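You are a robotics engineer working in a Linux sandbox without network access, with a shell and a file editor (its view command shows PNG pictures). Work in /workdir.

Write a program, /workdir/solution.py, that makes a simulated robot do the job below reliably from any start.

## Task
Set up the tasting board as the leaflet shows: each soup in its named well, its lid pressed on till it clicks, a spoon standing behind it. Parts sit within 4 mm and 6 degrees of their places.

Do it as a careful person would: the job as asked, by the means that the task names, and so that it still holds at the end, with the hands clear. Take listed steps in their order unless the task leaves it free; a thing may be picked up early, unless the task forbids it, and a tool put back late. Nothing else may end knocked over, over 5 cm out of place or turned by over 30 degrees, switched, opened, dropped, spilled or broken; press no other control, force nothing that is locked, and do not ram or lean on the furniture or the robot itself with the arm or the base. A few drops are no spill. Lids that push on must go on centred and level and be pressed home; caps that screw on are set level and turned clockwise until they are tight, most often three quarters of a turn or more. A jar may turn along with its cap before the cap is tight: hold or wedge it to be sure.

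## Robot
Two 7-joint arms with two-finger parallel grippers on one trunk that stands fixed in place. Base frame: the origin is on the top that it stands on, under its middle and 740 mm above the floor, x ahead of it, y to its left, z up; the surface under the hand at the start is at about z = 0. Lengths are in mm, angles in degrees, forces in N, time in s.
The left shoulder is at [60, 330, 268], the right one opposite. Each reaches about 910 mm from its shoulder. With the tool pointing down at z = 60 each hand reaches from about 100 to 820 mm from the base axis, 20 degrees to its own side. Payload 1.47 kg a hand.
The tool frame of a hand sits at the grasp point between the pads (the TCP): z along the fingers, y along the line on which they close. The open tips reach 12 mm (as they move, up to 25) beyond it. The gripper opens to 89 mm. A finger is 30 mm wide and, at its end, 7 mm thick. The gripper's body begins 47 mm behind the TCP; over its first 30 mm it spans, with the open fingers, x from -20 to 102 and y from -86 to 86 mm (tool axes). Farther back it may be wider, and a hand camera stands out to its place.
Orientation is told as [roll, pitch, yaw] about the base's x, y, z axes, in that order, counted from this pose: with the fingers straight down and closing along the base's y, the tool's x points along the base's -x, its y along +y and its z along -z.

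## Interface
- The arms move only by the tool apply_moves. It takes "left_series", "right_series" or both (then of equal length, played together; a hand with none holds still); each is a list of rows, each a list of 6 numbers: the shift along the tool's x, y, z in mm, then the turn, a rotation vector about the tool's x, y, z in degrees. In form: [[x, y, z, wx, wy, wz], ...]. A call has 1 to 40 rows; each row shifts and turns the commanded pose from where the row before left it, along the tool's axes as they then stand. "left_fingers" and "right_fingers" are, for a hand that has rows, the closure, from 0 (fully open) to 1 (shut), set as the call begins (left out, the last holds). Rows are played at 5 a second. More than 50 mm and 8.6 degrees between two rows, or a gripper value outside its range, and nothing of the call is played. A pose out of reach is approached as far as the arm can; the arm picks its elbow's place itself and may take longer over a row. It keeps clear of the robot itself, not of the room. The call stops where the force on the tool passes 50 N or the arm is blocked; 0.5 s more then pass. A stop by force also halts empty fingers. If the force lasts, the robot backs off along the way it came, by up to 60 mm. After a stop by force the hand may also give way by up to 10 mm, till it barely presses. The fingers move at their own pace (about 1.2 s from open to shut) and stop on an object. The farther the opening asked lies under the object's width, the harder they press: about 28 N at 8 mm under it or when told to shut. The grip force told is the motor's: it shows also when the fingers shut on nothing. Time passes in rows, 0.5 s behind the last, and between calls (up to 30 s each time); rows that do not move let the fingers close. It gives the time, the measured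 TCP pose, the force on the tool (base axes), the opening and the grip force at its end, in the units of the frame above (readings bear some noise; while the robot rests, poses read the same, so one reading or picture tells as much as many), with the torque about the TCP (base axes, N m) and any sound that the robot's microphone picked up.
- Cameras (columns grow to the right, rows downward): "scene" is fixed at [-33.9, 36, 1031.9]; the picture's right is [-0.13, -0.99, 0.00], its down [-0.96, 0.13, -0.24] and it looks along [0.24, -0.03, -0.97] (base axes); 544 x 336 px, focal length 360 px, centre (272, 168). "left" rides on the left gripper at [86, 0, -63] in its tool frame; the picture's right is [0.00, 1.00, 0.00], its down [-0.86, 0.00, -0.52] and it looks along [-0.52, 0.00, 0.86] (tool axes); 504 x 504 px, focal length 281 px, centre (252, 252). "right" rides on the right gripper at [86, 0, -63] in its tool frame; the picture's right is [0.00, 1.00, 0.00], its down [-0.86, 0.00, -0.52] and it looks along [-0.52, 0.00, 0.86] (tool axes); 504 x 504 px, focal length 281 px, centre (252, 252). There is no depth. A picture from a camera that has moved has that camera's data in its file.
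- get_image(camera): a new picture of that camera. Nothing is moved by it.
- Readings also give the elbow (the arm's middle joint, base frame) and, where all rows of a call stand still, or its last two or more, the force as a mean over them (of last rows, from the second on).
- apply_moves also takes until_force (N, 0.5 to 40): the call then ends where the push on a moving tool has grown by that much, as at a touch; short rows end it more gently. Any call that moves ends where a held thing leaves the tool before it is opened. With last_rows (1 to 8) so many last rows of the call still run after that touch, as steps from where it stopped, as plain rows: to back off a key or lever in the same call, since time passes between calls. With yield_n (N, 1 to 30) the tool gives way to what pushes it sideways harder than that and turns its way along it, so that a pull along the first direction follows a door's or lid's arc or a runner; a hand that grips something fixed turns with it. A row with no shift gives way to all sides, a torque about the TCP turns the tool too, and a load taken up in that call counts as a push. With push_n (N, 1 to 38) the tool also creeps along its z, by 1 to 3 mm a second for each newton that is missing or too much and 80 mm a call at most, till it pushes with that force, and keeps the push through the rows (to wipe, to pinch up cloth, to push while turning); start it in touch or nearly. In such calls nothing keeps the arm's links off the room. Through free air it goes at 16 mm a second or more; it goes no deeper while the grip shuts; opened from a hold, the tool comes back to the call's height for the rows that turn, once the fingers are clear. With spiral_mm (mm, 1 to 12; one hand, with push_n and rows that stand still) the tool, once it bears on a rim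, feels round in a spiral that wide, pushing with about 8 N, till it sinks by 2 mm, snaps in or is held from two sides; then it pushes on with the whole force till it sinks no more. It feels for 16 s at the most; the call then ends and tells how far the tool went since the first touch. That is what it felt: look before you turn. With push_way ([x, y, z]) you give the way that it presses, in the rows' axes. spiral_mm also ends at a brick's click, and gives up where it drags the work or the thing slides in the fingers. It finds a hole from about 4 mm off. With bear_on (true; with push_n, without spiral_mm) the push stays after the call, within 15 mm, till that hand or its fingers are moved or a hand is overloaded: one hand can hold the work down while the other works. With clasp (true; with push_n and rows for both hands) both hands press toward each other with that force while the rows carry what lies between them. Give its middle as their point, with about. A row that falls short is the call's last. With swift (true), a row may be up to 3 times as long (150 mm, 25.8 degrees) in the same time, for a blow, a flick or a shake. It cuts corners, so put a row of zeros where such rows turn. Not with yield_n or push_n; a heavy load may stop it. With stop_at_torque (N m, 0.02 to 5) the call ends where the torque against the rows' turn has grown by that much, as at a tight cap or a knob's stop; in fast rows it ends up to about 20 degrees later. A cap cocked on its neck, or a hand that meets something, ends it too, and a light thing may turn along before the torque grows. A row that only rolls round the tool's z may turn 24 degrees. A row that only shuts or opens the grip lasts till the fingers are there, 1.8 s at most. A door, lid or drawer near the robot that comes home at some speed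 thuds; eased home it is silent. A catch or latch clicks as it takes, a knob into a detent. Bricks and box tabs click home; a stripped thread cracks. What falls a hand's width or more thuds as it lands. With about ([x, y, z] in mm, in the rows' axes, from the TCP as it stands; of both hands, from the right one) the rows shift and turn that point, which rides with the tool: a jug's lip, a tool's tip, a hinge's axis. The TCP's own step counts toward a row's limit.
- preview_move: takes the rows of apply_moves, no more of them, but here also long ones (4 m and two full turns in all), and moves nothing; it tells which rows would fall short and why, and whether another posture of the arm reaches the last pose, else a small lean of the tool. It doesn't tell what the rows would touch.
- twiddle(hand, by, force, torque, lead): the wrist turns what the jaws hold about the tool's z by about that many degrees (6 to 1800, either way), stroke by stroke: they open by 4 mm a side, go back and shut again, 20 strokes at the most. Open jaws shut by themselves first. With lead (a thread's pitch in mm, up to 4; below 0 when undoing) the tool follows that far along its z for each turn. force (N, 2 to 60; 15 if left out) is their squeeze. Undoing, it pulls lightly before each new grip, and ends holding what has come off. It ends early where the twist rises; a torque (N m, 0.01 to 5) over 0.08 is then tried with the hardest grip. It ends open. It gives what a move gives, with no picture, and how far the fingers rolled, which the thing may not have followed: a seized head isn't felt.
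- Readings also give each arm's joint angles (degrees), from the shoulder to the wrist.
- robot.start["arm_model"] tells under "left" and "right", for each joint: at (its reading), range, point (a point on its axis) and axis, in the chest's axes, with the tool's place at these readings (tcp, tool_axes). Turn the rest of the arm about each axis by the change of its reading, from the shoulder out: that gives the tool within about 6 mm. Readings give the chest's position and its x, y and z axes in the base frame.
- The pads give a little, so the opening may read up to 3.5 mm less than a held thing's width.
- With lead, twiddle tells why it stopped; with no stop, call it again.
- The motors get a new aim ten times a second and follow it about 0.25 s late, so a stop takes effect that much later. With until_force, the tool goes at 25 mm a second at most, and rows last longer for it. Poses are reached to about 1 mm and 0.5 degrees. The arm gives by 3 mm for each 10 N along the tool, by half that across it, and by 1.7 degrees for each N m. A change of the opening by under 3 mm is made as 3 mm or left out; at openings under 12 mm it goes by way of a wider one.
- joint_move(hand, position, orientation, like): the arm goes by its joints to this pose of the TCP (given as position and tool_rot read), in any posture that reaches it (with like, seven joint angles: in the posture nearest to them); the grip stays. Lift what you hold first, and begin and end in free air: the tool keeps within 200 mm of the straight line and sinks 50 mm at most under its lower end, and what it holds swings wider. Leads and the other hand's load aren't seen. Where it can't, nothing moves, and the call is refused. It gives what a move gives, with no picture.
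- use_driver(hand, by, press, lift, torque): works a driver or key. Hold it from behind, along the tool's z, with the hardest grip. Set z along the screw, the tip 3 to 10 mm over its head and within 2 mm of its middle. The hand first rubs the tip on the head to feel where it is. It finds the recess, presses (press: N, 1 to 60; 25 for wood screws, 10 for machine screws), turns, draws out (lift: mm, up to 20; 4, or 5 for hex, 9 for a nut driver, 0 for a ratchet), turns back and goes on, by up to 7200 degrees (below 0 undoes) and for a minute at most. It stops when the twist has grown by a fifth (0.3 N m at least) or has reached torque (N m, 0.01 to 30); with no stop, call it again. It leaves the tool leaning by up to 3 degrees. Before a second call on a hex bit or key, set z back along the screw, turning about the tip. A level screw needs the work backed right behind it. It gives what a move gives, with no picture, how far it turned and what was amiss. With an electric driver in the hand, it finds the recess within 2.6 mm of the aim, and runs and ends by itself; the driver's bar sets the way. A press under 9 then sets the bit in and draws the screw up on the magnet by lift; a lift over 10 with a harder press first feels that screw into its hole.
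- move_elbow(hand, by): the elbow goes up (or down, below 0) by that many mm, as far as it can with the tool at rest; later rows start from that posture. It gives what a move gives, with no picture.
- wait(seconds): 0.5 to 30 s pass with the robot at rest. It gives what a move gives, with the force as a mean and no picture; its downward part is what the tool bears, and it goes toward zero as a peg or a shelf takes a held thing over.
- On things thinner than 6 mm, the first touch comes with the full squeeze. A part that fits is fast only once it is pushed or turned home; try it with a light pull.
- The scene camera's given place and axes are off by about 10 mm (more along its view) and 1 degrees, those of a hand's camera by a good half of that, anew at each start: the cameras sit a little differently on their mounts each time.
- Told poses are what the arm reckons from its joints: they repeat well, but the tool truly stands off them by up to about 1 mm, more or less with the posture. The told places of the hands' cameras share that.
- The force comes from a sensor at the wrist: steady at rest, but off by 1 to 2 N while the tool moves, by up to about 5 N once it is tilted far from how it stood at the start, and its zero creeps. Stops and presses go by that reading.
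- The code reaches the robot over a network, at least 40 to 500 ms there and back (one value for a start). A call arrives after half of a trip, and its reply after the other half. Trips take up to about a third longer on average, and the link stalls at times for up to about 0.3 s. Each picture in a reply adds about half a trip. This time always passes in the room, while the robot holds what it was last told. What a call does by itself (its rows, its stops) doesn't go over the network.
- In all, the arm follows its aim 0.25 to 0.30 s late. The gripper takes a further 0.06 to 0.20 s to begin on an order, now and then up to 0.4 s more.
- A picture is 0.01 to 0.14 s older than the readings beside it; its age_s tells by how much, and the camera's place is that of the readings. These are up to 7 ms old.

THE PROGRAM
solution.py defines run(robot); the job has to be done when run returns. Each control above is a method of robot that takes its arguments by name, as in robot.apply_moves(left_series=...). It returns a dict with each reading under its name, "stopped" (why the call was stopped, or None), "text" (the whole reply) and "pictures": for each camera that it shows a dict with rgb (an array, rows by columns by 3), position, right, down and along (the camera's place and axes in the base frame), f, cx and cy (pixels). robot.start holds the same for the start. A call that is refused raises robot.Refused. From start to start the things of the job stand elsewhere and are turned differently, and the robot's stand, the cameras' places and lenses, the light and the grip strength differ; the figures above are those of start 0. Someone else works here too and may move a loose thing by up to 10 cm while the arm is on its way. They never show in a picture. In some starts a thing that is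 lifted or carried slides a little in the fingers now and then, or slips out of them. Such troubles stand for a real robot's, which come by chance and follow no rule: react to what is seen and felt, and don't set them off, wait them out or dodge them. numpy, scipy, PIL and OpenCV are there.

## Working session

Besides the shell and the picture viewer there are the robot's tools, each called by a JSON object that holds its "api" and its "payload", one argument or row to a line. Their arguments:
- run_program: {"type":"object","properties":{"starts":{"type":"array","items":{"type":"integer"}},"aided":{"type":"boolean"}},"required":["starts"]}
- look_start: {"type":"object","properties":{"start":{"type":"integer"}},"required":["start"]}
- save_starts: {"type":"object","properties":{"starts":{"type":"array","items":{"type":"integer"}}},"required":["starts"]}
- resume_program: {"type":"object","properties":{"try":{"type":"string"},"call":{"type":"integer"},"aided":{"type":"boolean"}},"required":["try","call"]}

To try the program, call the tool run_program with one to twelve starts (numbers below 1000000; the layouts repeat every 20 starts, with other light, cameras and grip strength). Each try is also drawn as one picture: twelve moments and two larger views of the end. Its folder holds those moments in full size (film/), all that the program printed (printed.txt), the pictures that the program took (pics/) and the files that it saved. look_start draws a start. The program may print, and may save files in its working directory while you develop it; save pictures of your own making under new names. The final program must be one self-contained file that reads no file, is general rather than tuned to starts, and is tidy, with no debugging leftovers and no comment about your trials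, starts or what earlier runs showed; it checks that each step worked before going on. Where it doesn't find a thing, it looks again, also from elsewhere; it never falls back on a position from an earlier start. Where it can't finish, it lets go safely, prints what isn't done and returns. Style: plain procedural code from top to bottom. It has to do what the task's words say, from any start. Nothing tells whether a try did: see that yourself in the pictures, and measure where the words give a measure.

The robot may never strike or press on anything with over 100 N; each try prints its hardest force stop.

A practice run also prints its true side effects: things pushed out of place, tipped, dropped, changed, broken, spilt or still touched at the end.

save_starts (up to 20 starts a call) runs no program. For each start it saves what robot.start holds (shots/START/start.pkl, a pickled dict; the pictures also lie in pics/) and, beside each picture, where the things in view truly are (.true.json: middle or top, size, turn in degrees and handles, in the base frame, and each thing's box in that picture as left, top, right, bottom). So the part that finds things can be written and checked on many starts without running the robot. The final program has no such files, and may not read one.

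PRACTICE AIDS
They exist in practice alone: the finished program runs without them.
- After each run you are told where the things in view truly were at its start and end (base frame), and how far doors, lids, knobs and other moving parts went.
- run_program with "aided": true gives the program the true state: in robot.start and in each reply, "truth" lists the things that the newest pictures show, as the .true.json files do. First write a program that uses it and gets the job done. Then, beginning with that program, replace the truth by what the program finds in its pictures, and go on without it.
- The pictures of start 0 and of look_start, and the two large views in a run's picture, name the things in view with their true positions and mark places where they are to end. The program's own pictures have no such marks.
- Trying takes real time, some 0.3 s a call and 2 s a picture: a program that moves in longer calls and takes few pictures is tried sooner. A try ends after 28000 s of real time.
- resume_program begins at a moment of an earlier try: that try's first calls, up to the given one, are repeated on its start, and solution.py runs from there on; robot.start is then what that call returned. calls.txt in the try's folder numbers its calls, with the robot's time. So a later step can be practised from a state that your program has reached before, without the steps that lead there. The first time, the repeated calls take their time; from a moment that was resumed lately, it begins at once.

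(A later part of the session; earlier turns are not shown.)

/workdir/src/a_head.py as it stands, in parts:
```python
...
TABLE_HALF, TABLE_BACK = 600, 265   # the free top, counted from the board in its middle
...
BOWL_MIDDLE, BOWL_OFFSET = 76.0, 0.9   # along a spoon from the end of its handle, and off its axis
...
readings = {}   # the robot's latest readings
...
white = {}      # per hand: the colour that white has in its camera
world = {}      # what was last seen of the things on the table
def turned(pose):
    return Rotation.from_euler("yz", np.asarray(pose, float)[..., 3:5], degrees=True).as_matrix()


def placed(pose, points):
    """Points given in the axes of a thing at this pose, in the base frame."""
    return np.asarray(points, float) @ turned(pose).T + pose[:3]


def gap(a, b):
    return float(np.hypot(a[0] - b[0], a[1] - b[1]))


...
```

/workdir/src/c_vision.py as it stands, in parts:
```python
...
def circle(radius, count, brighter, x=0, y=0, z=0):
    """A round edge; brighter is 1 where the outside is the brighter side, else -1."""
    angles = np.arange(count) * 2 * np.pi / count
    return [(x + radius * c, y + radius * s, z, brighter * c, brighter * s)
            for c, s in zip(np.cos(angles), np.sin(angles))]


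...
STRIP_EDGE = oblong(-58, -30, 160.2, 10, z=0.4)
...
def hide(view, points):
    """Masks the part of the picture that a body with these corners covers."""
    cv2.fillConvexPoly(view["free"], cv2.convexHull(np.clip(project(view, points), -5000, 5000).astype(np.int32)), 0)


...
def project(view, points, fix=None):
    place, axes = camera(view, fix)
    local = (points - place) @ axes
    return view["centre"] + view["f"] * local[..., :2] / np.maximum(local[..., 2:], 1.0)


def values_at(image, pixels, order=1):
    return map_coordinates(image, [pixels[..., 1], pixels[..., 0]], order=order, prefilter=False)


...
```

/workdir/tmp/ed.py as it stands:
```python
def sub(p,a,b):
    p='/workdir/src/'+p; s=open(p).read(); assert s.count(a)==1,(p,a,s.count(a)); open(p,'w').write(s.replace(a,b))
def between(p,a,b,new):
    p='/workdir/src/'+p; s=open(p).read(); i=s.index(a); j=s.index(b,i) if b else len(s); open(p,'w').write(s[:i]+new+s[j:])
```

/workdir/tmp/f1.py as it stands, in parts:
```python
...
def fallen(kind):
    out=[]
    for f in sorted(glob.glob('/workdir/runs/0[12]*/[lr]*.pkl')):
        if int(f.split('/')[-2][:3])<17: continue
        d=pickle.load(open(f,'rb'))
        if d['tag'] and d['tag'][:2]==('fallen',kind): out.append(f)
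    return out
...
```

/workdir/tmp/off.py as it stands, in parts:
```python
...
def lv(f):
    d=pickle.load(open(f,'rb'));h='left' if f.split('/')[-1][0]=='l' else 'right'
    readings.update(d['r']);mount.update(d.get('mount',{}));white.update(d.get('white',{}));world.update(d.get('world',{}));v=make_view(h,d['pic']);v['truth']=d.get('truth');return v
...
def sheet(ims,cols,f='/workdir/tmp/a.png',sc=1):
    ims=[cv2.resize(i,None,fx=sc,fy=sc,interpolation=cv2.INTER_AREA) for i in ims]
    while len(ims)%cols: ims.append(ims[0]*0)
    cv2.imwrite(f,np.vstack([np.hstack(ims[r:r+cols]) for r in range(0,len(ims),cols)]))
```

View /workdir/tmp/lid.png

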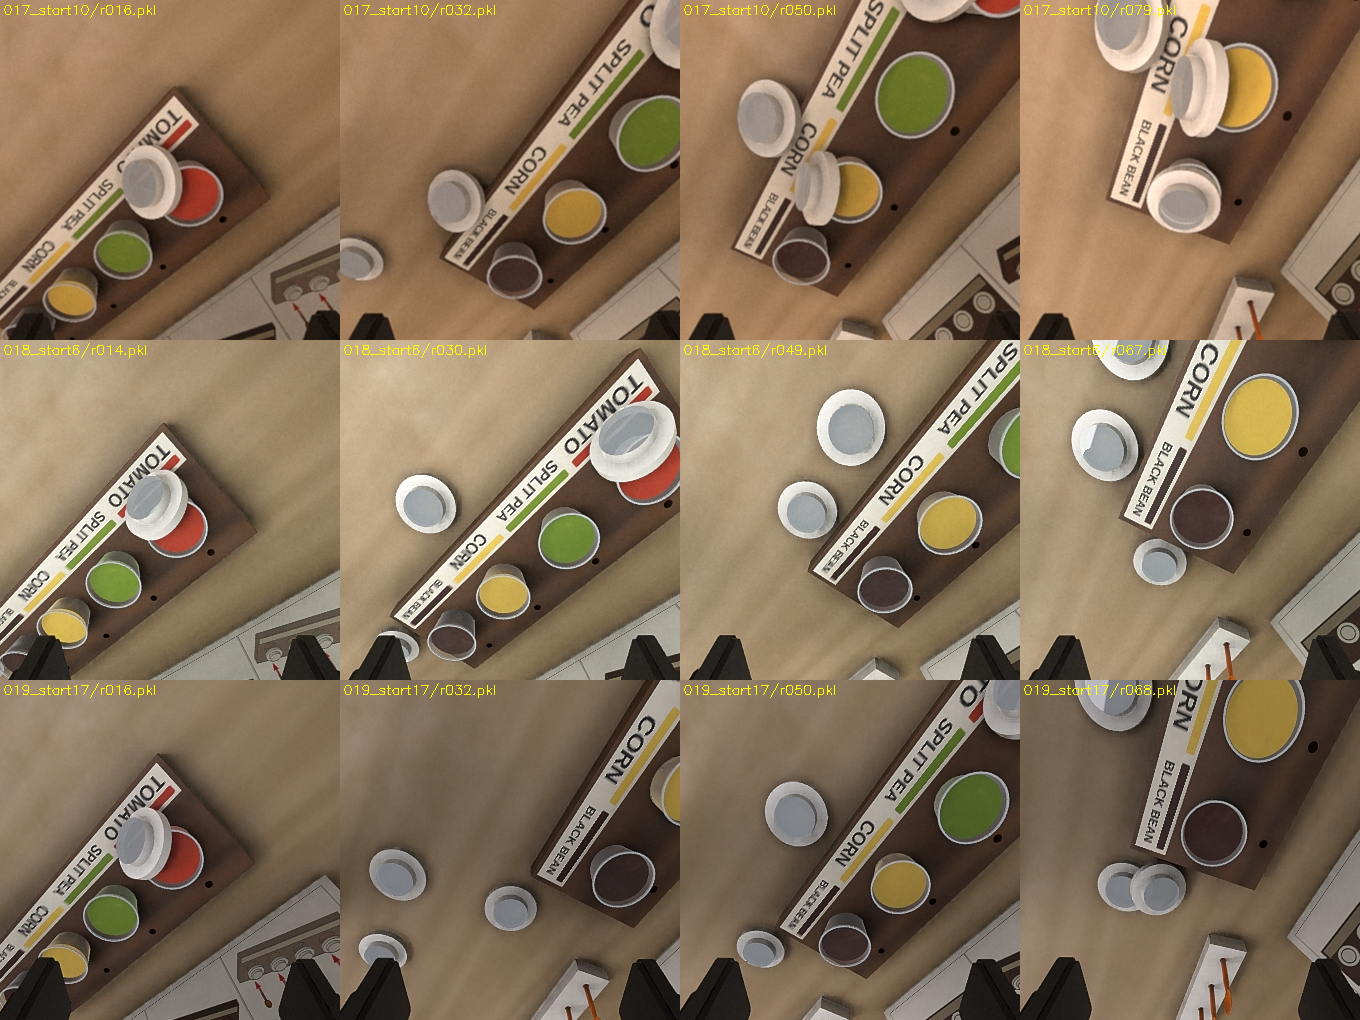

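View /workdir/tmp/cup.png

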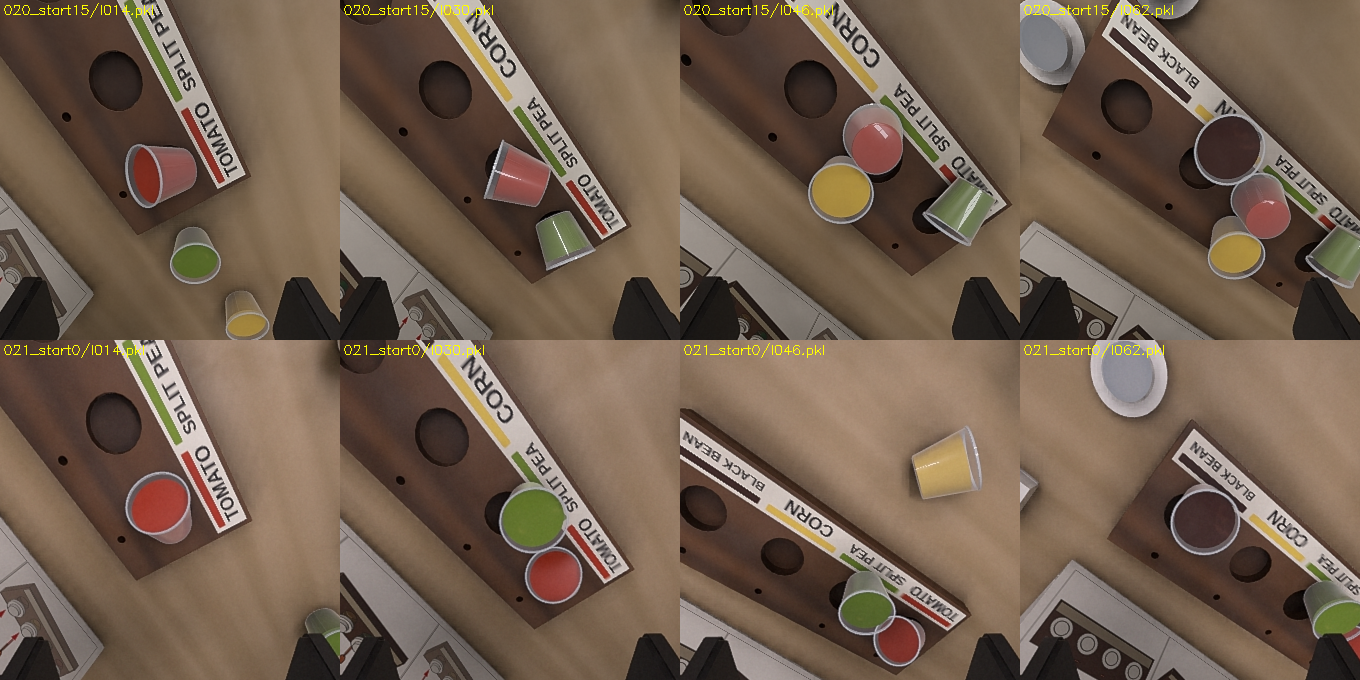

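View /workdir/tmp/spoon.png

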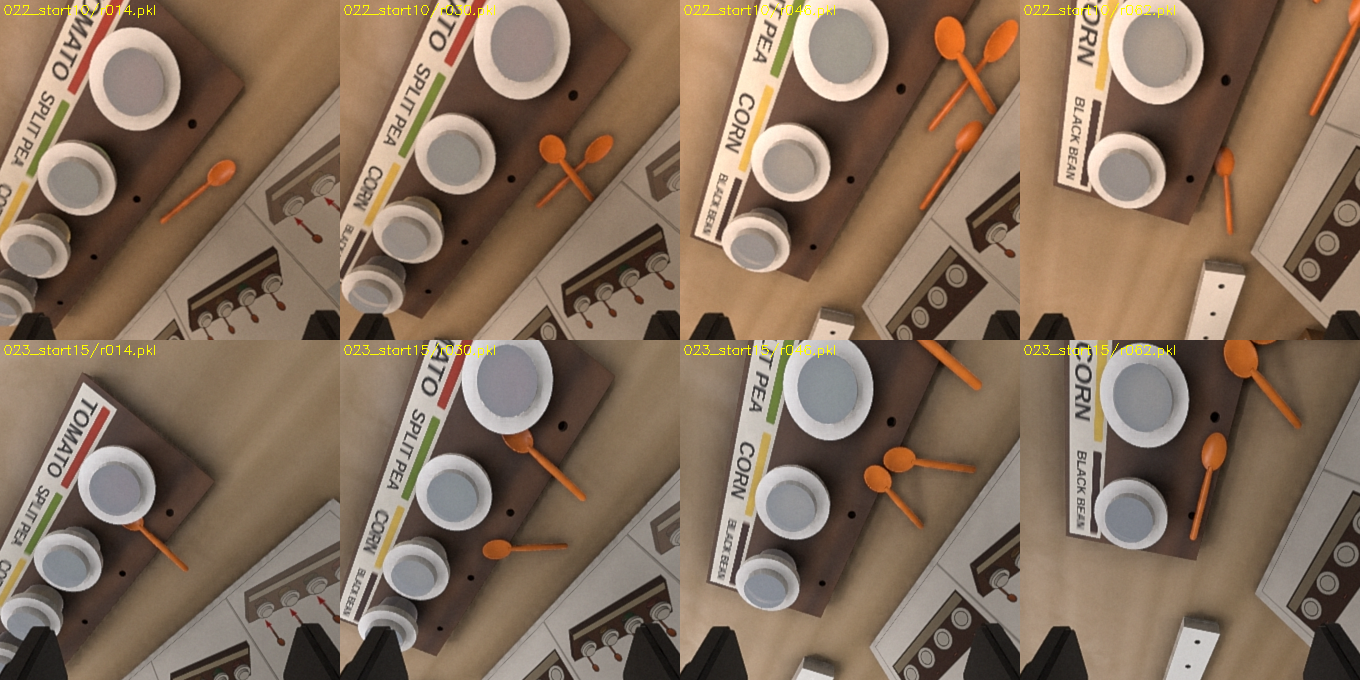

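```bash
cd /workdir && cat src/z_dev.py tmp/off.py tmp/f1.py tmp/x2.py tmp/res.py; cat build.sh; cat tmp/nt.sh tmp/lg.sh; ls runs
```

```text
# ---- development wrapper
import pickle, time, traceback
np.set_printoptions(precision=1, suppress=True, linewidth=200)
LOG = open('log.txt', 'w')
DEV = {'n': 0, 'pic': 0, 'el': -999, 'truth': []}
def note(*a):
    print('   #', *[round(float(x), 2) if isinstance(x, (float, np.floating)) else x for x in a], file=LOG, flush=True)
def _near(r, h):
    p = readings[h + '_position']
    T = [t for t in r.get('truth') or [] if gap(t['centre'], p) < 30 and 'board' not in t['name'] and 'block' not in t['name']]
    return ' | '.join(f"{t['name'].split()[0] if 'soup' in t['name'] else t['name'].split()[1]} d{(np.array(t['centre']) - p).round(1).tolist()} z{t['foot_top_z']} yaw{t['yaw']} tilt{t['tilt']}" for t in T)
def _tilt(y):
    return ['T%d' % t['tilt'] for t in DEV['truth'] if t['name'] == 'tasting spoon' and gap(t['centre'], target_of('spoon', y)) < 20]
def _load(robot):
    import json
    cfg = min(json.load(open('/workdir/tmp/resume.json')), key=lambda c: abs(c['t'] - robot.start['t']))
    DEV['cfg'] = cfg; note(cfg, robot.start['t'])
    d = pickle.load(open(cfg['pkl'], 'rb')); world.update(d['world']); mount.update(d['mount']); white.update(d['white'])
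    readings.update(pickle.load(open('/workdir/shots/0/start.pkl', 'rb'))); readings.update(robot.start)
    for hand in SIDE: aim[hand] = measured(hand)
class Proxy:
    def __init__(s, robot): s.r = robot; s.start = robot.start; s.Refused = robot.Refused
    def __getattr__(s, name):
        def call(**k):
            r = getattr(s.r, name)(**k); DEV['n'] += 1
            h = k.get('hand') or k.get('camera') or ('left' if 'left_series' in k else 'right')
            if name == 'get_image':
                DEV['pic'] += 1; DEV['truth'] = r.get('truth') or []
                pickle.dump({'pic': r['pictures'][h], 'r': {a: b for a, b in readings.items() if a not in ('pictures', 'arm_model', 'truth')}, 'truth': r.get('truth'), 'mount': dict(mount), 'white': dict(white), 'world': world, 'tag': DEV.get('tag')}, open(f"{h[0]}{DEV['n']:03d}.pkl", 'wb'))
                print(DEV['n'], h[0], 'PIC', _near(r, h), file=LOG, flush=True)
            elif name == 'preview_move':
                if 'fall short' in r['text']: print(DEV['n'], h[0], 'PREVIEW', r['text'][:150], file=LOG, flush=True)
            elif h + '_position' in r:
                DEV['el'] = max(DEV['el'], r['left_elbow'][1] - world['middle'][1])
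                extra = [l[:170] for l in r['text'].split('\n') if not l.startswith(('left_', 'right_', 'chest', 't:', 'left joints', 'right joints', 'stops so', 'head'))]
                extra = ['TOUCH' if 'as much as was asked' in l else l for l in extra]
                print(DEV['n'], h[0], name[:5], {a: (round(b, 2) if isinstance(b, float) else b) for a, b in k.items() if 'series' not in a and a not in ('hand', 'position', 'orientation', 'like')} or '', r[h + '_position'], r[h + '_tool_rot'], 'F', r[h + '_ft_force'], 'w', r[h + '_gripper_width'], 'q', [round(a) for a in r[h + '_joint angles']], 't', r['t'], extra or '', file=LOG, flush=True)
            return r
        return call
def _trace(name, tag=False):
    f = globals()[name]
    def g(*a, **k):
        args = [x for x in a if isinstance(x, (str, int))]
        if tag: DEV['tag'] = (name, *args); print('==', name, *args, file=LOG, flush=True)
        t0 = time.process_time(); r = f(*a, **k)
        if not tag: note(name, *args, '->', r, 'cpu', time.process_time() - t0)
        return r
    globals()[name] = g
for _n in ('serve', 'survey', 'meet_board', 'leave_cup', 'press_lid', 'set_spoon', 'fetch', 'deliver', 'straighten', 'put_aside'): _trace(_n, True)
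for _n in ('choose_grip', 'sight'): _trace(_n)
_run = run
def run(robot):
    try: _run(Proxy(robot))
    except Exception: traceback.print_exc(file=LOG); print(traceback.format_exc()[-400:])
    note('mount', mount, 'elbow-by', DEV['el'], world)
    print('elbow', round(DEV['el']), 'done', len(world['done']))
import pickle,glob,time,numpy as np,cv2
np.set_printoptions(precision=2,suppress=True,linewidth=170)
for f in ('a_head','b_motion','c_vision'): exec(compile(open(f'/workdir/src/{f}.py').read(),f,'exec'))
for _h in SIDE: mount[_h]=np.zeros(6);white[_h]=np.ones(3)*220
def lv(f):
    d=pickle.load(open(f,'rb'));h='left' if f.split('/')[-1][0]=='l' else 'right'
    readings.update(d['r']);mount.update(d.get('mount',{}));white.update(d.get('white',{}));world.update(d.get('world',{}));v=make_view(h,d['pic']);v['truth']=d.get('truth');return v
def truth(run):
    T={}
    for f in glob.glob(run+'/*.pkl'):
        for t in pickle.load(open(f,'rb'))['truth'] or []: T[(t['name'],tuple(t['centre']))]=t
    return list(T.values())
RUNS=[r for r in sorted(glob.glob('/workdir/runs/009_*')) if not r.endswith('25')]+['/workdir/runs/008_start15']
def draw(v,items,f=None):
    im=v['rgb'].copy();im[v['free']==0]=im[v['free']==0]*.6+[60,0,60];im=np.ascontiguousarray(im.astype(np.uint8)[...,::-1])
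    for name,pose in items:
        for p in project(v,placed(pose,OUTLINES[name][1][:,:3])): cv2.circle(im,(int(round(p[0])),int(round(p[1]))),1,(0,255,255),-1)
    return im[::-1,::-1]
def sheet(ims,cols,f='/workdir/tmp/a.png',sc=1):
    ims=[cv2.resize(i,None,fx=sc,fy=sc,interpolation=cv2.INTER_AREA) for i in ims]
    while len(ims)%cols: ims.append(ims[0]*0)
    cv2.imwrite(f,np.vstack([np.hstack(ims[r:r+cols]) for r in range(0,len(ims),cols)]))
import sys;sys.path.insert(0,'tmp')
from off import *
def fallen(kind):
    out=[]
    for f in sorted(glob.glob('/workdir/runs/0[12]*/[lr]*.pkl')):
        if int(f.split('/')[-2][:3])<17: continue
        d=pickle.load(open(f,'rb'))
        if d['tag'] and d['tag'][:2]==('fallen',kind): out.append(f)
    return out
if __name__=='__main__':
    for kind in ('lid','cup','spoon'):
        F=fallen(kind);print(kind,len(F))
        ims=[]
        for f in F[::2]:
            im=np.ascontiguousarray(lv(f)['rgb'].astype(np.uint8)[20:360,82:422,::-1]);cv2.putText(im,f[14:],(3,14),0,.45,(0,255,255),1);ims.append(im)
        sheet(ims,4,f'tmp/{kind}.png')


# ---- experiment: drop things on purpose and take pictures
def _exp(robot):
    import glob, json
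    _load(robot); cfg = DEV['cfg']
    rng = np.random.default_rng(cfg['seed'])
    kind = cfg['kind']
    for y in WELL_YS:
        fetched = fetch(robot, kind, y) or fetch(robot, kind, y)
        if not fetched: continue
        hand, put, held = fetched
        end = pose_for(raised(target_of(kind, y), 38), held, put)
        way = low_ways(hand, kind, held, end)[0]
        near = np.flatnonzero(over_board(way, 25))[0]
        cut = rng.integers(near - 2, len(way) - 1)
        move(robot, hand, way[:1], 12); move(robot, hand, way[1:cut])
        move(robot, hand, way[cut:cut + 4], width=KINDS[kind]['width'] + 6)
        here = aim[hand][0]
        rise(robot, hand, 200)
        DEV['tag'] = ('fallen', kind, y)
        for wound in (100, 190):
            pose = np.r_[here[:2], 200, 0, bearing(hand, here) + SIDE[hand] * wound]
            travel(robot, hand, pose, 200, width=FULL_WIDTH)
            look(robot, hand)
        print(kind, y, here[:3].round(), [(t['centre'], t['tilt']) for t in DEV['truth'] if gap(t['centre'], here) < 90 and {'cup': 'soup', 'lid': 'lid', 'spoon': 'tasting spoon'}[kind] in t['name']])
_run = _exp
# res.py run "marker" "kw" : registers a resume point (keyed by robot time); prints the call number
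import sys,re,json,os
run,mark=sys.argv[1:3];n=0;pk=None
L=open(run+'/log.txt').read().split('\n')
i=[k for k,l in enumerate(L) if l.startswith(mark)][0]
for l in L[:i]:
    m=re.match(r'(\d+) ([lr]) (\w+)',l)
    if m: n=int(m[1])
for l in L[i:]:
    m=re.match(r'(\d+) ([lr]) PIC',l)
    if m: pk=f'/workdir/{run}/{m[2]}{int(m[1]):03d}.pkl';break
t=float(open(run+'/calls.txt').read().split('\n')[n-1].split()[1])
cfg=dict(pkl=pk,t=t,**eval('dict(%s)'%(sys.argv[3] if len(sys.argv)>3 else '')))
F='/workdir/tmp/resume.json';all_=[c for c in (json.load(open(F)) if os.path.exists(F) else []) if c['pkl']!=pk]
json.dump(all_+[cfg],open(F,'w'));print(run.split('/')[-1],n,cfg)
#!/bin/sh
cd /workdir
cat src/a_head.py src/b_motion.py src/c_vision.py src/d_plan.py src/e_job.py > solution.py
[ "$1" = final ] || cat src/z_dev.py >> solution.py
python3 -m py_compile solution.py && wc -l solution.py
#!/bin/sh
# notes of a run, one line per serve
awk '/^== (serve|straighten)/{printf "\n%s:", substr($0,4)} /# (choose_grip|sight|mount)/{ if ($0 ~ /None/) printf " UNSEEN"; next} /^   # /{printf " |%s", substr($0,5)} /PREVIEW/{printf " PV"} /stopped|out of reach|Traceback|Error/{ if ($0 !~ /left the tool/ || $0 ~ /thud/) {n=split($0,a," t "); printf " !!%s", substr(a[n],1,110)} else printf " (left)"} /heard/{ if ($0 ~ /snap/) printf " SNAP"; else printf " HEARD"}' $1/log.txt | sed 's/np.float64//g; s/array//g; s/  */ /g; s/\[ /[/g; s/ 0\. 0\. *\]/]/g' | cut -c1-${2:-420}
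echo
#!/bin/sh
# lg.sh run from to : compact log excerpt
awk -v a="$2" -v b="$3" 'index($0,a){p=1} index($0,b)&&p&&!index($0,a){exit} p' $1/log.txt | sed 's/np.float64//g; s/ q \[[^]]*\]//; s/ apply//; s/array//g; s/  */ /g; s/; the commanded pose is now the measured one//; s/_fingers//' | cut -c1-${4:-200}
002_start1
004_start0
005_start1
006_start1
007_start1
008_start15
009_start20
009_start21
009_start22
009_start23
009_start24
009_start25
009_start26
009_start27
009_start28
009_start29
010_start1
011_start4
012_start0
012_start1
012_start2
012_start3
012_start5
012_start6
012_start7
012_start8
013_start2
013_start6
014_start3
015_start10
015_start13
015_start17
015_start3
015_start6
015_start9
016_start0
016_start10
016_start13
016_start15
016_start17
016_start6
017_start10
018_start6
019_start17
020_start15
021_start0
022_start10
023_start15
```

```bash
cd /workdir && cat > tmp/f2.py <<'E'
from f1 import *
NAME={'cup':'soup','lid':'lid','spoon':'tasting spoon'}
def cases(kind):
    F=fallen(kind);out=[]
    for a,b in zip(F[::2],F[1::2]):
        out.append((a,b))
    return out
if __name__=='__main__':
    ims=[]
    for kind,picks in (('lid',(0,2,3,4)),('cup',(0,2,3,6)),('spoon',(0,1,5,6))):
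        for i in picks:
            a,b=cases(kind)[i]
            for f in (a,b):
                v=lv(f);here=np.array(readings[v['hand']+'_position'])
                T=[t for t in v['truth'] if NAME[kind] in t['name'] and 'block' not in t['name']]
                t=min(T,key=lambda t:gap(t['centre'],here)+(1000 if kind=='spoon' and t['tilt']<20 else 0))
                if f==a and i==picks[0]: print(t)
                p=project(v,np.array(t['centre'],float))
                im=cv2.getRectSubPix(v['rgb'],(110,110),tuple(map(float,p)))
                im=cv2.resize(np.clip(im*220/white[v['hand']],0,255).astype(np.uint8)[...,::-1],None,fx=3,fy=3,interpolation=cv2.INTER_CUBIC)
                cv2.putText(im,str(t['tilt']),(3,14),0,.5,(0,255,255),1);ims.append(im)
    sheet(ims,6,sc=.75)
E
cd /workdir && PYTHONPATH=tmp python3 tmp/f2.py
```

```text
Traceback (most recent call last):
  File "/workdir/tmp/f2.py", line 1, in <module>
    from f1 import *
  File "/workdir/tmp/f1.py", line 2, in <module>
    from off import *
  File "/workdir/tmp/off.py", line 1, in <module>
    import pickle,glob,time,numpy as np,cv2
ModuleNotFoundError: No module named 'cv2'
```

View /workdir/tmp/a.png

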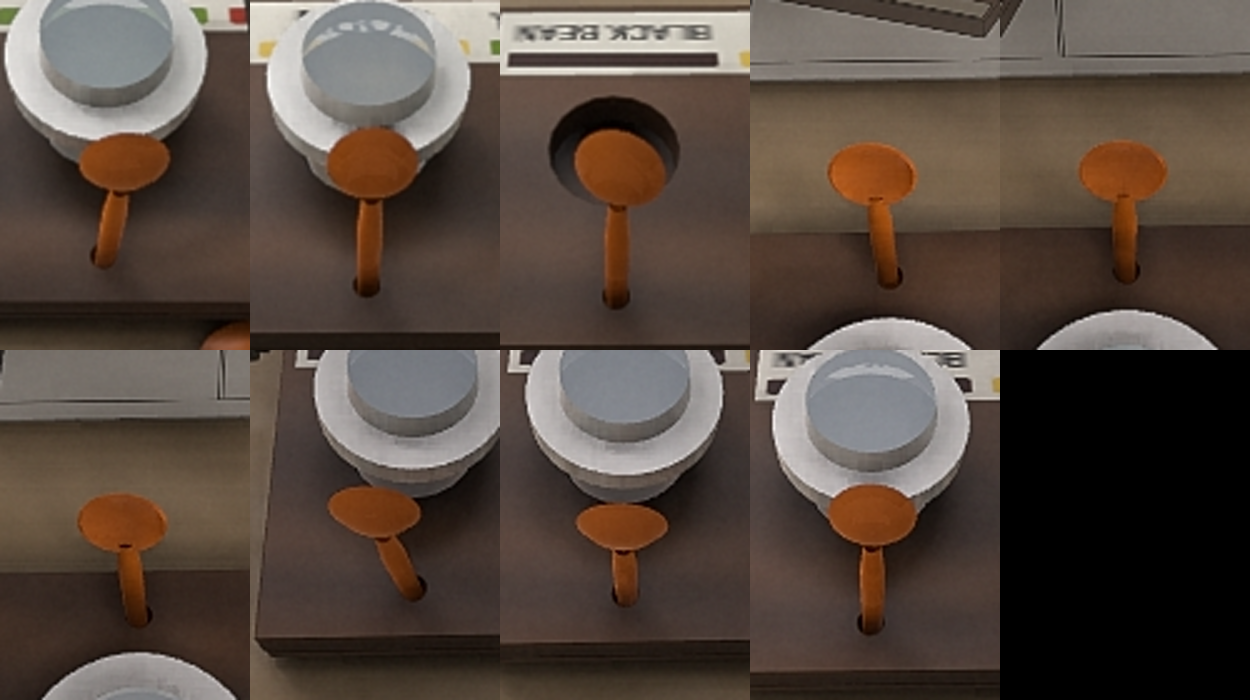

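```bash
cd /workdir && python3 tmp/f2.py
```

```text
{'name': 'dome lid', 'centre': [337.0, 95.0, 48.0], 'size': [57.0, 57.0, 18.0], 'yaw': 63.0, 'tilt': 41, 'foot_top_z': [16.0, 80.0]}
{'name': 'tomato soup sample', 'centre': [371.0, 59.0, 38.0], 'size': [51.0, 51.0, 45.0], 'yaw': 171.0, 'tilt': 51, 'foot_top_z': [-1.0, 77.0]}
{'name': 'tasting spoon', 'centre': [464.0, 62.0, 3.0], 'size': [19.0, 6.0, 91.0], 'yaw': -11.0, 'tilt': 90, 'foot_top_z': [-2.0, 8.0]}
```

View /workdir/tmp/a.png

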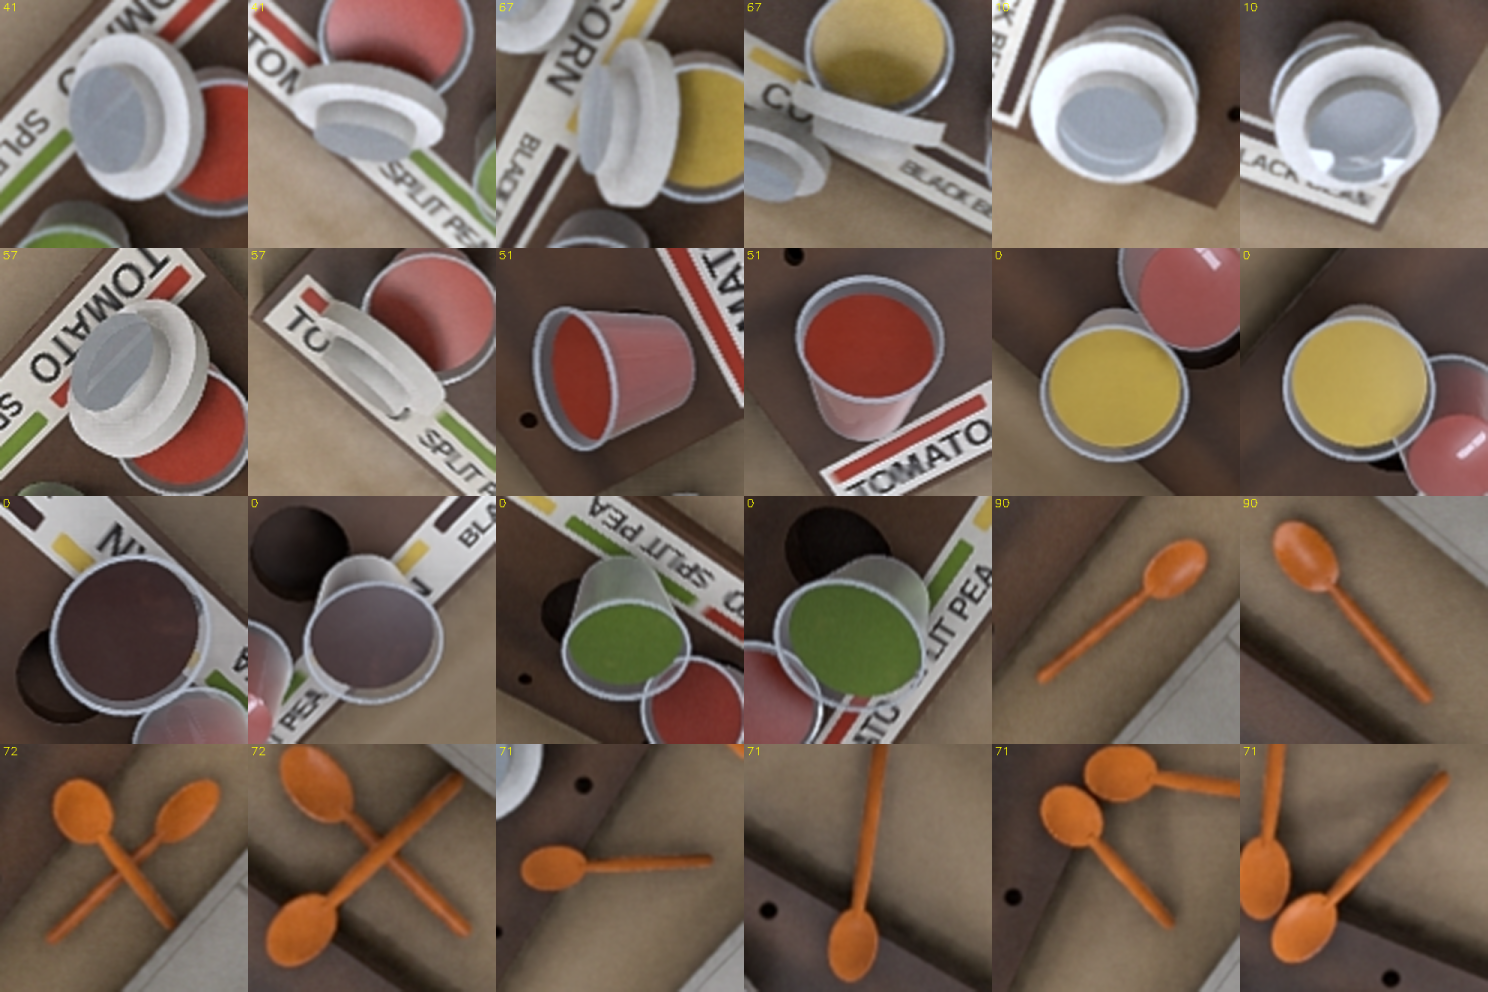

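```bash
cd /workdir && cat > src/c_stray.py <<'E'
# ---------------------------------------------------------------- finding a thing that has fallen

def loop(wide, long, z, across=0, count=20):
    """Points round an oval and a step ahead of each; it lies level, or upright if across is 2."""
    angles = np.arange(count)[:, None] * 2 * np.pi / count + [0, 0.1]
    points = np.zeros((count, 2, 3)) + [0, 0, z]
    points[..., 1] += wide * np.sin(angles)
    points[..., across] += long * np.cos(angles)
    return points


# Per kind: the height of its middle over its marked point, its edges, and points inside it.
SHAPES = {
    "cup": (-18, np.vstack([loop(24.8, 24.8, 0, count=36), loop(18, 18, -44, count=12)]),
            np.vstack([loop(17, 17, -10, count=6), loop(12, 12, -34, count=6)])[:, 0]),
    "lid": (0, np.vstack([loop(28.4, 28.4, 0), loop(28.4, 28.4, -7.4), loop(18.2, 18.2, 10.6, count=14)]),
            np.vstack([loop(25, 25, -3, count=10), loop(12, 12, 8, count=4)])[:, 0]),
    "spoon": (45, np.vstack([loop(9.5, 15, BOWL_MIDDLE, 2), [[(0, y, z), (0, y, z + 1)] for y in (-3, 3) for z in range(3, 60, 5)]]),
              np.vstack([loop(6, 11, BOWL_MIDDLE, 2, 6)[:, 0], [(0, 0, z) for z in (2, 4, 20, 40, 55)]])),
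}


def evidence(view, kind):
    """Three layers: the edges in the picture with their direction (as twice its angle, in two
    parts), and how much the colour is like that of the thing."""
    light = np.log(cv2.GaussianBlur(view["rgb"], (0, 0), 0.7) / np.float32(white[view["hand"]]) + 0.03)
    down, right = np.gradient(light, axis=(0, 1))
    slopes = right + 1j * down
    edges = (slopes ** 2).sum(axis=2) / ((np.abs(slopes) ** 2).sum(axis=2) + 0.004)
    red, blue = light[..., 0] - light[..., 1], light[..., 2] - light[..., 1]
    pale = np.clip(2.5 - np.hypot(red + 0.02, blue - 0.03) / 0.08, 0, 1) * np.clip((light[..., 1] + 1.1) / 0.2, 0, 1)
    unlike_wood = np.clip(np.hypot((red - 0.22) / 0.2, (blue + 0.17) / 0.16) - 0.8, 0, 0.5) * 2
    like = {"cup": unlike_wood * (1 - 0.7 * pale), "lid": pale, "spoon": np.clip(view["orange"] / 40, 0, 1)}[kind]
    return np.dstack([edges.real, edges.imag, like]).astype(np.float32) * view["free"][..., None]


def support(views, layers, kind, poses):
    """How well the pictures bear out the thing's edges and its colour, with its middle at these poses."""
    middle, edges, inside = SHAPES[kind]
    points = (np.vstack([edges[:, 0], edges[:, 1], inside]) - [0, 0, middle]) @ turned(poses).transpose(0, 2, 1) + poses[:, None, :3]
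    count, scores = len(edges), []
    for view, layer in zip(views, layers):
        pixels = project(view, points).astype(np.float32)
        values = cv2.remap(layer, pixels, None, cv2.INTER_LINEAR)
        along = (pixels[:, count:2 * count] - pixels[:, :count]) @ [1, 1j] + 1e-6
        facing = -((values[:, :count, :2] @ [1, -1j]) * along ** 2).real / np.abs(along) ** 2
        scores.append([facing.mean(axis=1), values[:, 2 * count:, 2].mean(axis=1)])
    return np.mean(scores, axis=0)


def locate(views, kind, around, reach, others):
    """The pose of a thing that may lie any way round within reach of a point, away from the others
    of its kind, and how sure that is. Random poses are tried, and the best are varied ever less."""
    rng, layers = np.random.default_rng(0), [evidence(view, kind) for view in views]
    middles = rng.uniform([-reach, -reach, 2], [reach, reach, 40 if kind == "spoon" else 68], (30000, 3)) + np.r_[around[:2], 0]
    for other in others:
        middles = middles[np.linalg.norm(middles - placed(other, [0, 0, SHAPES[kind][0]]), axis=1) > 25]
    likeness = np.mean([values_at(cv2.GaussianBlur(layer[..., 2], (0, 0), 3 if kind == "spoon" else 10), project(view, middles))
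                        for view, layer in zip(views, layers)], axis=0)
    best = np.c_[middles[np.argsort(-likeness)[:1500]], np.zeros((1500, 3))]
    for spread, blur, keep in ((5, 4, 800), (4, 3, 400), (3, 2.5, 200), (2, 2, 100), (1.5, 1.5, 50), (1, 1, 25), (0.6, 1, 12), (0.3, 1, 1)):
        trials = np.repeat(best, 16, axis=0)
        trials += rng.normal(size=trials.shape) * spread * np.repeat([1, 0.02 if kind == "spoon" else 0.05], 3)
        trials[:, 3:] /= np.linalg.norm(trials[:, 3:], axis=1, keepdims=True)
        poses = np.c_[trials[:, :3], np.degrees(np.arccos(trials[:, 5])), np.degrees(np.arctan2(trials[:, 4], trials[:, 3]))]
        edges, colour = support(views, [cv2.GaussianBlur(layer, (0, 0), blur) for layer in layers], kind, poses)
        order = np.argsort(-(edges + 0.25 * colour))[:keep]
        best = trials[order]
    pose = poses[order[0]]
    return np.r_[placed(pose, [0, 0, -SHAPES[kind][0]]), pose[3:]], edges[order[0]], colour[order[0]]


E
cat > tmp/f3.py <<'E'
from f2 import *
exec(compile(open('/workdir/src/c_stray.py').read(),'c_stray','exec'))
CEN={'cup':-22,'lid':1.6,'spoon':45.5}
def overlay(v,kind,pose,size=120):
    mid=placed(pose,[0,0,SHAPES[kind][0]]);p=project(v,mid)
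    im=cv2.getRectSubPix(v['rgb'],(size,size),tuple(map(float,p)))
    im=cv2.resize(np.clip(im*220/white[v['hand']],0,255).astype(np.uint8)[...,::-1],None,fx=2,fy=2,interpolation=cv2.INTER_CUBIC)
    for q in project(v,placed(pose,SHAPES[kind][1][:,0])): cv2.circle(im,tuple(np.rint((q-p+(size-1)/2)*2+.5).astype(int).tolist()),1,(255,0,255),-1)
    return im
if __name__=='__main__':
  ims=[]
  for kind in sys.argv[1:]:
    for a,b in cases(kind):
        views=[lv(a),lv(b)];here=np.array(readings[views[0]['hand']+'_position'])
        T={tuple(t['centre']):t for v in views for t in v['truth'] if NAME[kind] in t['name'] and 'block' not in t['name']}
        T=[t for t in T.values() if not(kind=='spoon' and t['tilt']<20) and t['centre'][0]<world['middle'][0]+TABLE_BACK]
        T.sort(key=lambda t:gap(t['centre'],here))
        for t in T:
            if gap(t['centre'],here)>100: continue
            others=[np.r_[np.array(o['centre'])-[0,0,SHAPES[kind][0]],0,0] for o in T if gap(o['centre'],t['centre'])>5]
            t0=time.time();pose,e,c=locate(views,kind,here,130,others)
            err=placed(pose,[0,0,CEN[kind]])-t['centre']
            print(a[14:],t['name'][:6],t['centre'],t['tilt'],'->',err.round(),pose[3:].round(),'e %.2f c %.2f  %.1fs'%(e,c,time.time()-t0),'BAD' if np.linalg.norm(err)>5 or abs(pose[3]-t['tilt'])>8 else '')
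            if np.linalg.norm(err)>5 or abs(pose[3]-t['tilt'])>8: ims+=[overlay(v,kind,pose) for v in views]
  if ims: sheet(ims[:24],6)
E
python3 tmp/f3.py lid cup spoon
```

```text
017_start10/r016.pkl dome l [337.0, 95.0, 48.0] 41 -> [-1.  1. -1.] [  41. -151.] e 0.44 c 1.00  1.0s 
017_start10/r032.pkl dome l [285.0, -110.0, 22.0] 29 -> [-2. -0. -2.] [ 27. 173.] e 0.54 c 1.00  0.7s 
017_start10/r050.pkl dome l [342.0, -58.0, 52.0] 67 -> [-25. -83. -50.] [93. -0.] e 0.42 c 0.91  0.7s BAD
017_start10/r050.pkl dome l [286.0, -41.0, 22.0] 30 -> [-1.  1. -0.] [ 29. 177.] e 0.47 c 1.00  0.8s 
017_start10/r079.pkl dome l [367.0, -133.0, 60.0] 10 -> [-1.  2. -1.] [ 3. 72.] e 0.61 c 1.00  0.7s 
017_start10/r079.pkl dome l [342.0, -58.0, 52.0] 67 -> [ 23. -72.   8.] [  2. 125.] e 0.61 c 1.00  0.7s BAD
018_start6/r014.pkl dome l [388.0, 213.0, 52.0] 57 -> [ 1.  0. -1.] [ 56. 180.] e 0.37 c 1.00  0.7s 
018_start6/r030.pkl dome l [313.0, 56.0, 9.0] 0 -> [ 0.  0. -0.] [14. 76.] e 0.67 c 0.97  0.7s BAD
018_start6/r049.pkl dome l [323.0, -25.0, 9.0] 0 -> [0. 1. 0.] [ 10. 101.] e 0.67 c 0.99  0.8s BAD
018_start6/r049.pkl dome l [313.0, 56.0, 9.0] 0 -> [1. 0. 1.] [  1. 104.] e 0.70 c 1.00  0.7s 
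018_start6/r067.pkl dome l [412.0, -105.0, 9.0] 0 -> [ 1. -0.  1.] [ 2. 52.] e 0.61 c 0.98  0.7s 
018_start6/r067.pkl dome l [323.0, -25.0, 9.0] 0 -> [-1.  0.  1.] [ 6. 80.] e 0.63 c 0.99  0.9s 
019_start17/r016.pkl dome l [339.0, 103.0, 51.0] 54 -> [-15. -62. -17.] [112.  -3.] e 0.39 c 0.79  0.6s BAD
019_start17/r032.pkl dome l [310.0, -222.0, 9.0] 0 -> [ 1. -1.  1.] [ 4. 70.] e 0.65 c 1.00  0.6s 
019_start17/r050.pkl dome l [265.0, -62.0, 9.0] 0 -> [-0. -1.  1.] [10. 80.] e 0.65 c 0.99  0.8s BAD
019_start17/r068.pkl dome l [345.0, -208.0, 18.0] 20 -> [ 0. -1.  1.] [22. 31.] e 0.61 c 1.00  0.6s 
019_start17/r068.pkl dome l [310.0, -223.0, 9.0] 0 -> [35. 14. 10.] [21. 25.] e 0.60 c 1.00  0.6s BAD
020_start15/l014.pkl tomato [371.0, 59.0, 38.0] 51 -> [ 1.  0. -1.] [ 52. -35.] e 0.73 c 0.92  0.6s 
020_start15/l014.pkl split  [391.0, 155.0, 23.0] 0 -> [ 1.  2. -3.] [ 2. 83.] e 0.71 c 0.83  0.5s 
020_start15/l030.pkl tomato [363.0, -11.0, 42.0] 93 -> [ 7. 64. 14.] [55. 89.] e 0.61 c 0.88  0.5s BAD
020_start15/l030.pkl split  [368.0, 66.0, 38.0] 53 -> [-2. -7. 10.] [53. 89.] e 0.60 c 0.95  0.5s BAD
020_start15/l046.pkl corn s [375.0, -98.0, 46.0] 0 -> [ 1.  0. -0.] [ 1. 55.] e 0.72 c 0.99  0.7s 
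020_start15/l046.pkl tomato [332.0, -105.0, 46.0] 180 -> [45. 12. -1.] [ 12. -97.] e 0.70 c 1.00  0.5s BAD
020_start15/l062.pkl black  [312.0, -169.0, 46.0] 0 -> [67. 84. -1.] [  42. -102.] e 0.56 c 0.97  0.5s BAD
020_start15/l062.pkl tomato [332.0, -105.0, 46.0] 180 -> [44.  7.  1.] [ 1. 70.] e 0.72 c 0.75  0.5s BAD
020_start15/l062.pkl corn s [375.0, -98.0, 46.0] 0 -> [ 1.  1. -0.] [ 1. 68.] e 0.71 c 0.77  0.7s 
021_start0/l014.pkl tomato [318.0, 107.0, 37.0] 47 -> [-0.  2. -2.] [ 49. -98.] e 0.72 c 0.89  0.5s 
021_start0/l030.pkl split  [297.0, 36.0, 46.0] 0 -> [13. 47. 25.] [148.  63.] e 0.72 c 0.91  0.5s BAD
021_start0/l030.pkl tomato [318.0, 107.0, 37.0] 47 -> [-0.  3. -2.] [ 48. -99.] e 0.72 c 0.96  0.6s 
021_start0/l046.pkl split  [297.0, 36.0, 46.0] 0 -> [13. 54. 14.] [140.  62.] e 0.68 c 1.00  0.5s BAD
021_start0/l046.pkl corn s [167.0, 17.0, 22.0] 81 -> [143.  72.  38.] [142.  63.] e 0.68 c 1.00  0.5s BAD
021_start0/l062.pkl black  [302.0, -124.0, 46.0] 0 -> [-1.  0. -1.] [ 1. 84.] e 0.65 c 0.62  0.5s 
022_start10/r014.pkl tastin [464.0, 62.0, 3.0] 90 -> [-0.  2.  1.] [88. 79.] e 0.75 c 1.00  0.7s 
022_start10/r030.pkl tastin [459.0, 65.0, 16.0] 72 -> [-3.  2. -1.] [ 68. 165.] e 0.74 c 1.00  0.5s 
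022_start10/r030.pkl tastin [466.0, 63.0, 3.0] 90 -> [-10.   4.  15.] [ 69. 165.] e 0.72 c 1.00  0.5s BAD
022_start10/r046.pkl tastin [497.0, -2.0, 3.0] 90 -> [-1.  1. -0.] [94. 91.] e 0.69 c 1.00  0.5s 
022_start10/r062.pkl tastin [460.0, -138.0, 3.0] 90 -> [-1.  3. -5.] [ 86. 118.] e 0.66 c 0.96  0.7s BAD
023_start15/r014.pkl tastin [422.0, 34.0, 26.0] 90 -> [ 1. -0. -6.] [160. -97.] e 0.92 c 0.99  0.5s BAD
023_start15/r030.pkl tastin [451.0, -42.0, 17.0] 71 -> [-29.  78. -18.] [ 3. 81.] e 0.89 c 0.98  0.5s BAD
023_start15/r030.pkl tastin [422.0, 34.0, 26.0] 90 -> [  1.   2. -27.] [ 2. 82.] e 0.89 c 0.97  0.5s BAD
023_start15/r046.pkl tastin [452.0, -71.0, 17.0] 71 -> [ 15. -10. -23.] [ 174. -112.] e 0.86 c 0.97  0.7s BAD
023_start15/r046.pkl tastin [465.0, -33.0, 15.0] 74 -> [ -2. -45. -10.] [ 174. -112.] e 0.86 c 0.99  0.5s BAD
023_start15/r062.pkl tastin [424.0, -153.0, 26.0] 90 -> [-1.  2. -1.] [93. 90.] e 0.83 c 1.00  0.5s 
```

```bash
cd /workdir && python3 - <<'E'
import sys;sys.path.insert(0,'tmp')
from ed import *
s=open('src/c_stray.py').read()
i=s.index('def support(')
s=s[:i]+'''def support(views, layers, kind, poses):
    """How well the pictures bear out the thing's edges and colour, with its middle at these poses."""
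    middle, edges, inside = SHAPES[kind]
    points = (np.vstack([edges[:, 0], edges[:, 1], inside]) - [0, 0, middle]) @ turned(poses).transpose(0, 2, 1) + poses[:, None, :3]
    count, length, scores = len(edges), np.linalg.norm(edges[:, 1] - edges[:, 0], axis=1), []
    for view, layer in zip(views, layers):
        pixels = project(view, points).astype(np.float32)
        values = cv2.remap(layer, pixels, None, cv2.INTER_LINEAR)
        scale = np.linalg.norm(poses[:, :3] - view["told place"], axis=1, keepdims=True) / view["f"] / length
        along = (pixels[:, count:2 * count] - pixels[:, :count]) @ [1, 1j] * scale + 1e-6
        fits = -((values[:, :count, :2] @ [1, -1j]) * along ** 2).real / np.maximum(np.abs(along), np.abs(along) ** 2)
        scores.append(fits.mean(axis=1) + 0.3 * values[:, 2 * count:, 2].mean(axis=1))
    return np.mean(scores, axis=0)


def settle(views, layers, kind, middle):
    """The pose with its middle near that point that fits the pictures best, and how well it does.
    Poses are tried at random, and the best of them are varied less and less."""
    rng, best = np.random.default_rng(0), np.tile(np.r_[middle, 0, 0, 0], (400, 1))
    for spread, keep in ((7, 200), (4, 100), (3, 60), (2, 40), (1.5, 20), (1, 10), (0.6, 10), (0.3, 1)):
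        trials = np.repeat(best, 20, axis=0)
        trials += rng.normal(size=trials.shape) * spread * np.repeat([1, 0.025 if kind == "spoon" else 0.05], 3)
        trials[:, 3:] /= np.linalg.norm(trials[:, 3:], axis=1, keepdims=True)
        poses = np.c_[trials[:, :3], np.degrees(np.arccos(trials[:, 5])), np.degrees(np.arctan2(trials[:, 4], trials[:, 3]))]
        scores = support(views, [cv2.GaussianBlur(layer, (0, 0), 0.7 + 0.5 * spread) for layer in layers], kind, poses)
        best = trials[np.argsort(-scores)[:keep]]
    return poses[scores.argmax()], scores.max()


def locate(views, kind, around, reach, others):
    """The middle and turn of a thing that may lie any way round within reach of a point, apart
    from the middles of the others, and how well it fits the pictures."""
    layers, ticks = [evidence(view, kind) for view in views], np.arange(-reach, reach + 1, 4)
    middles = np.array(list(product(around[0] + ticks, around[1] + ticks, range(3, 45 if kind == "spoon" else 66, 4))))
    likeness = np.mean([values_at(cv2.GaussianBlur(layer[..., 2], (0, 0), 3 if kind == "spoon" else 12), project(view, middles))
                        for view, layer in zip(views, layers)], axis=0)
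    for other in others:
        likeness[np.linalg.norm(middles - other, axis=1) < 28] = 0
    found = [(None, 0)]
    for _ in range(6):
        middle = middles[likeness.argmax()]
        likeness[np.linalg.norm(middles - middle, axis=1) < 30] = 0
        pose, score = settle(views, layers, kind, middle)
        if all(np.linalg.norm(pose[:3] - other) > 20 for other in others):
            found.append((pose, score))
    return max(found, key=lambda pair: pair[1])


'''
s=s.replace('''    return np.dstack([edges.real, edges.imag, like]).astype(np.float32) * view["free"][..., None]
''','''    trust = {**view, "free": view["free"].copy()}
    hide(trust, placed(world["board"], np.array(STRIP_EDGE)[:, :3]))
    return np.dstack([edges.real, edges.imag, like]).astype(np.float32) * (view["free"] + trust["free"])[..., None] / 2
''')
open('src/c_stray.py','w').write(s)
sub('tmp/f3.py',"others=[np.r_[np.array(o['centre'])-[0,0,SHAPES[kind][0]],0,0] for","others=[np.array(o['centre']) for")
sub('tmp/f3.py',"pose,e,c=locate(views,kind,here,130,others)","pose,e=locate(views,kind,here,130,others);c=0;pose[:3]=placed(pose,[0,0,-SHAPES[kind][0]])")
sub('tmp/f3.py',"'e %.2f c %.2f  %.1fs'%(e,c,time.time()-t0)","'%.2f %.0fs'%(e,time.time()-t0)")
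sub('tmp/f3.py',"print(a[14:],t['name'][:6],t['centre'],","print(a[14:17],a[-8:-4],t['name'][:6],")
E
sed -i 's/np.linalg.norm(err)>5 or abs(pose\[3\]-t\[.tilt.\])>8/np.linalg.norm(err)>6 or abs(pose[3]-t["tilt"])>15/g' tmp/f3.py; python3 tmp/f3.py lid cup spoon
```

```text
Traceback (most recent call last):
  File "<stdin>", line 60, in <module>
  File "/workdir/tmp/ed.py", line 2, in sub
    p='/workdir/src/'+p; s=open(p).read(); assert s.count(a)==1,(p,a,s.count(a)); open(p,'w').write(s.replace(a,b))
                           ~~~~^^^
FileNotFoundError: [Errno 2] No such file or directory: '/workdir/src/tmp/f3.py'
Traceback (most recent call last):
  File "/workdir/tmp/f3.py", line 21, in <module>
    t0=time.time();pose,e,c=locate(views,kind,here,130,others)
                            ~~~~~~^^^^^^^^^^^^^^^^^^^^^^^^^^^^
  File "c_stray", line 76, in locate
ValueError: operands could not be broadcast together with shapes (69696,3) (5,) 
```

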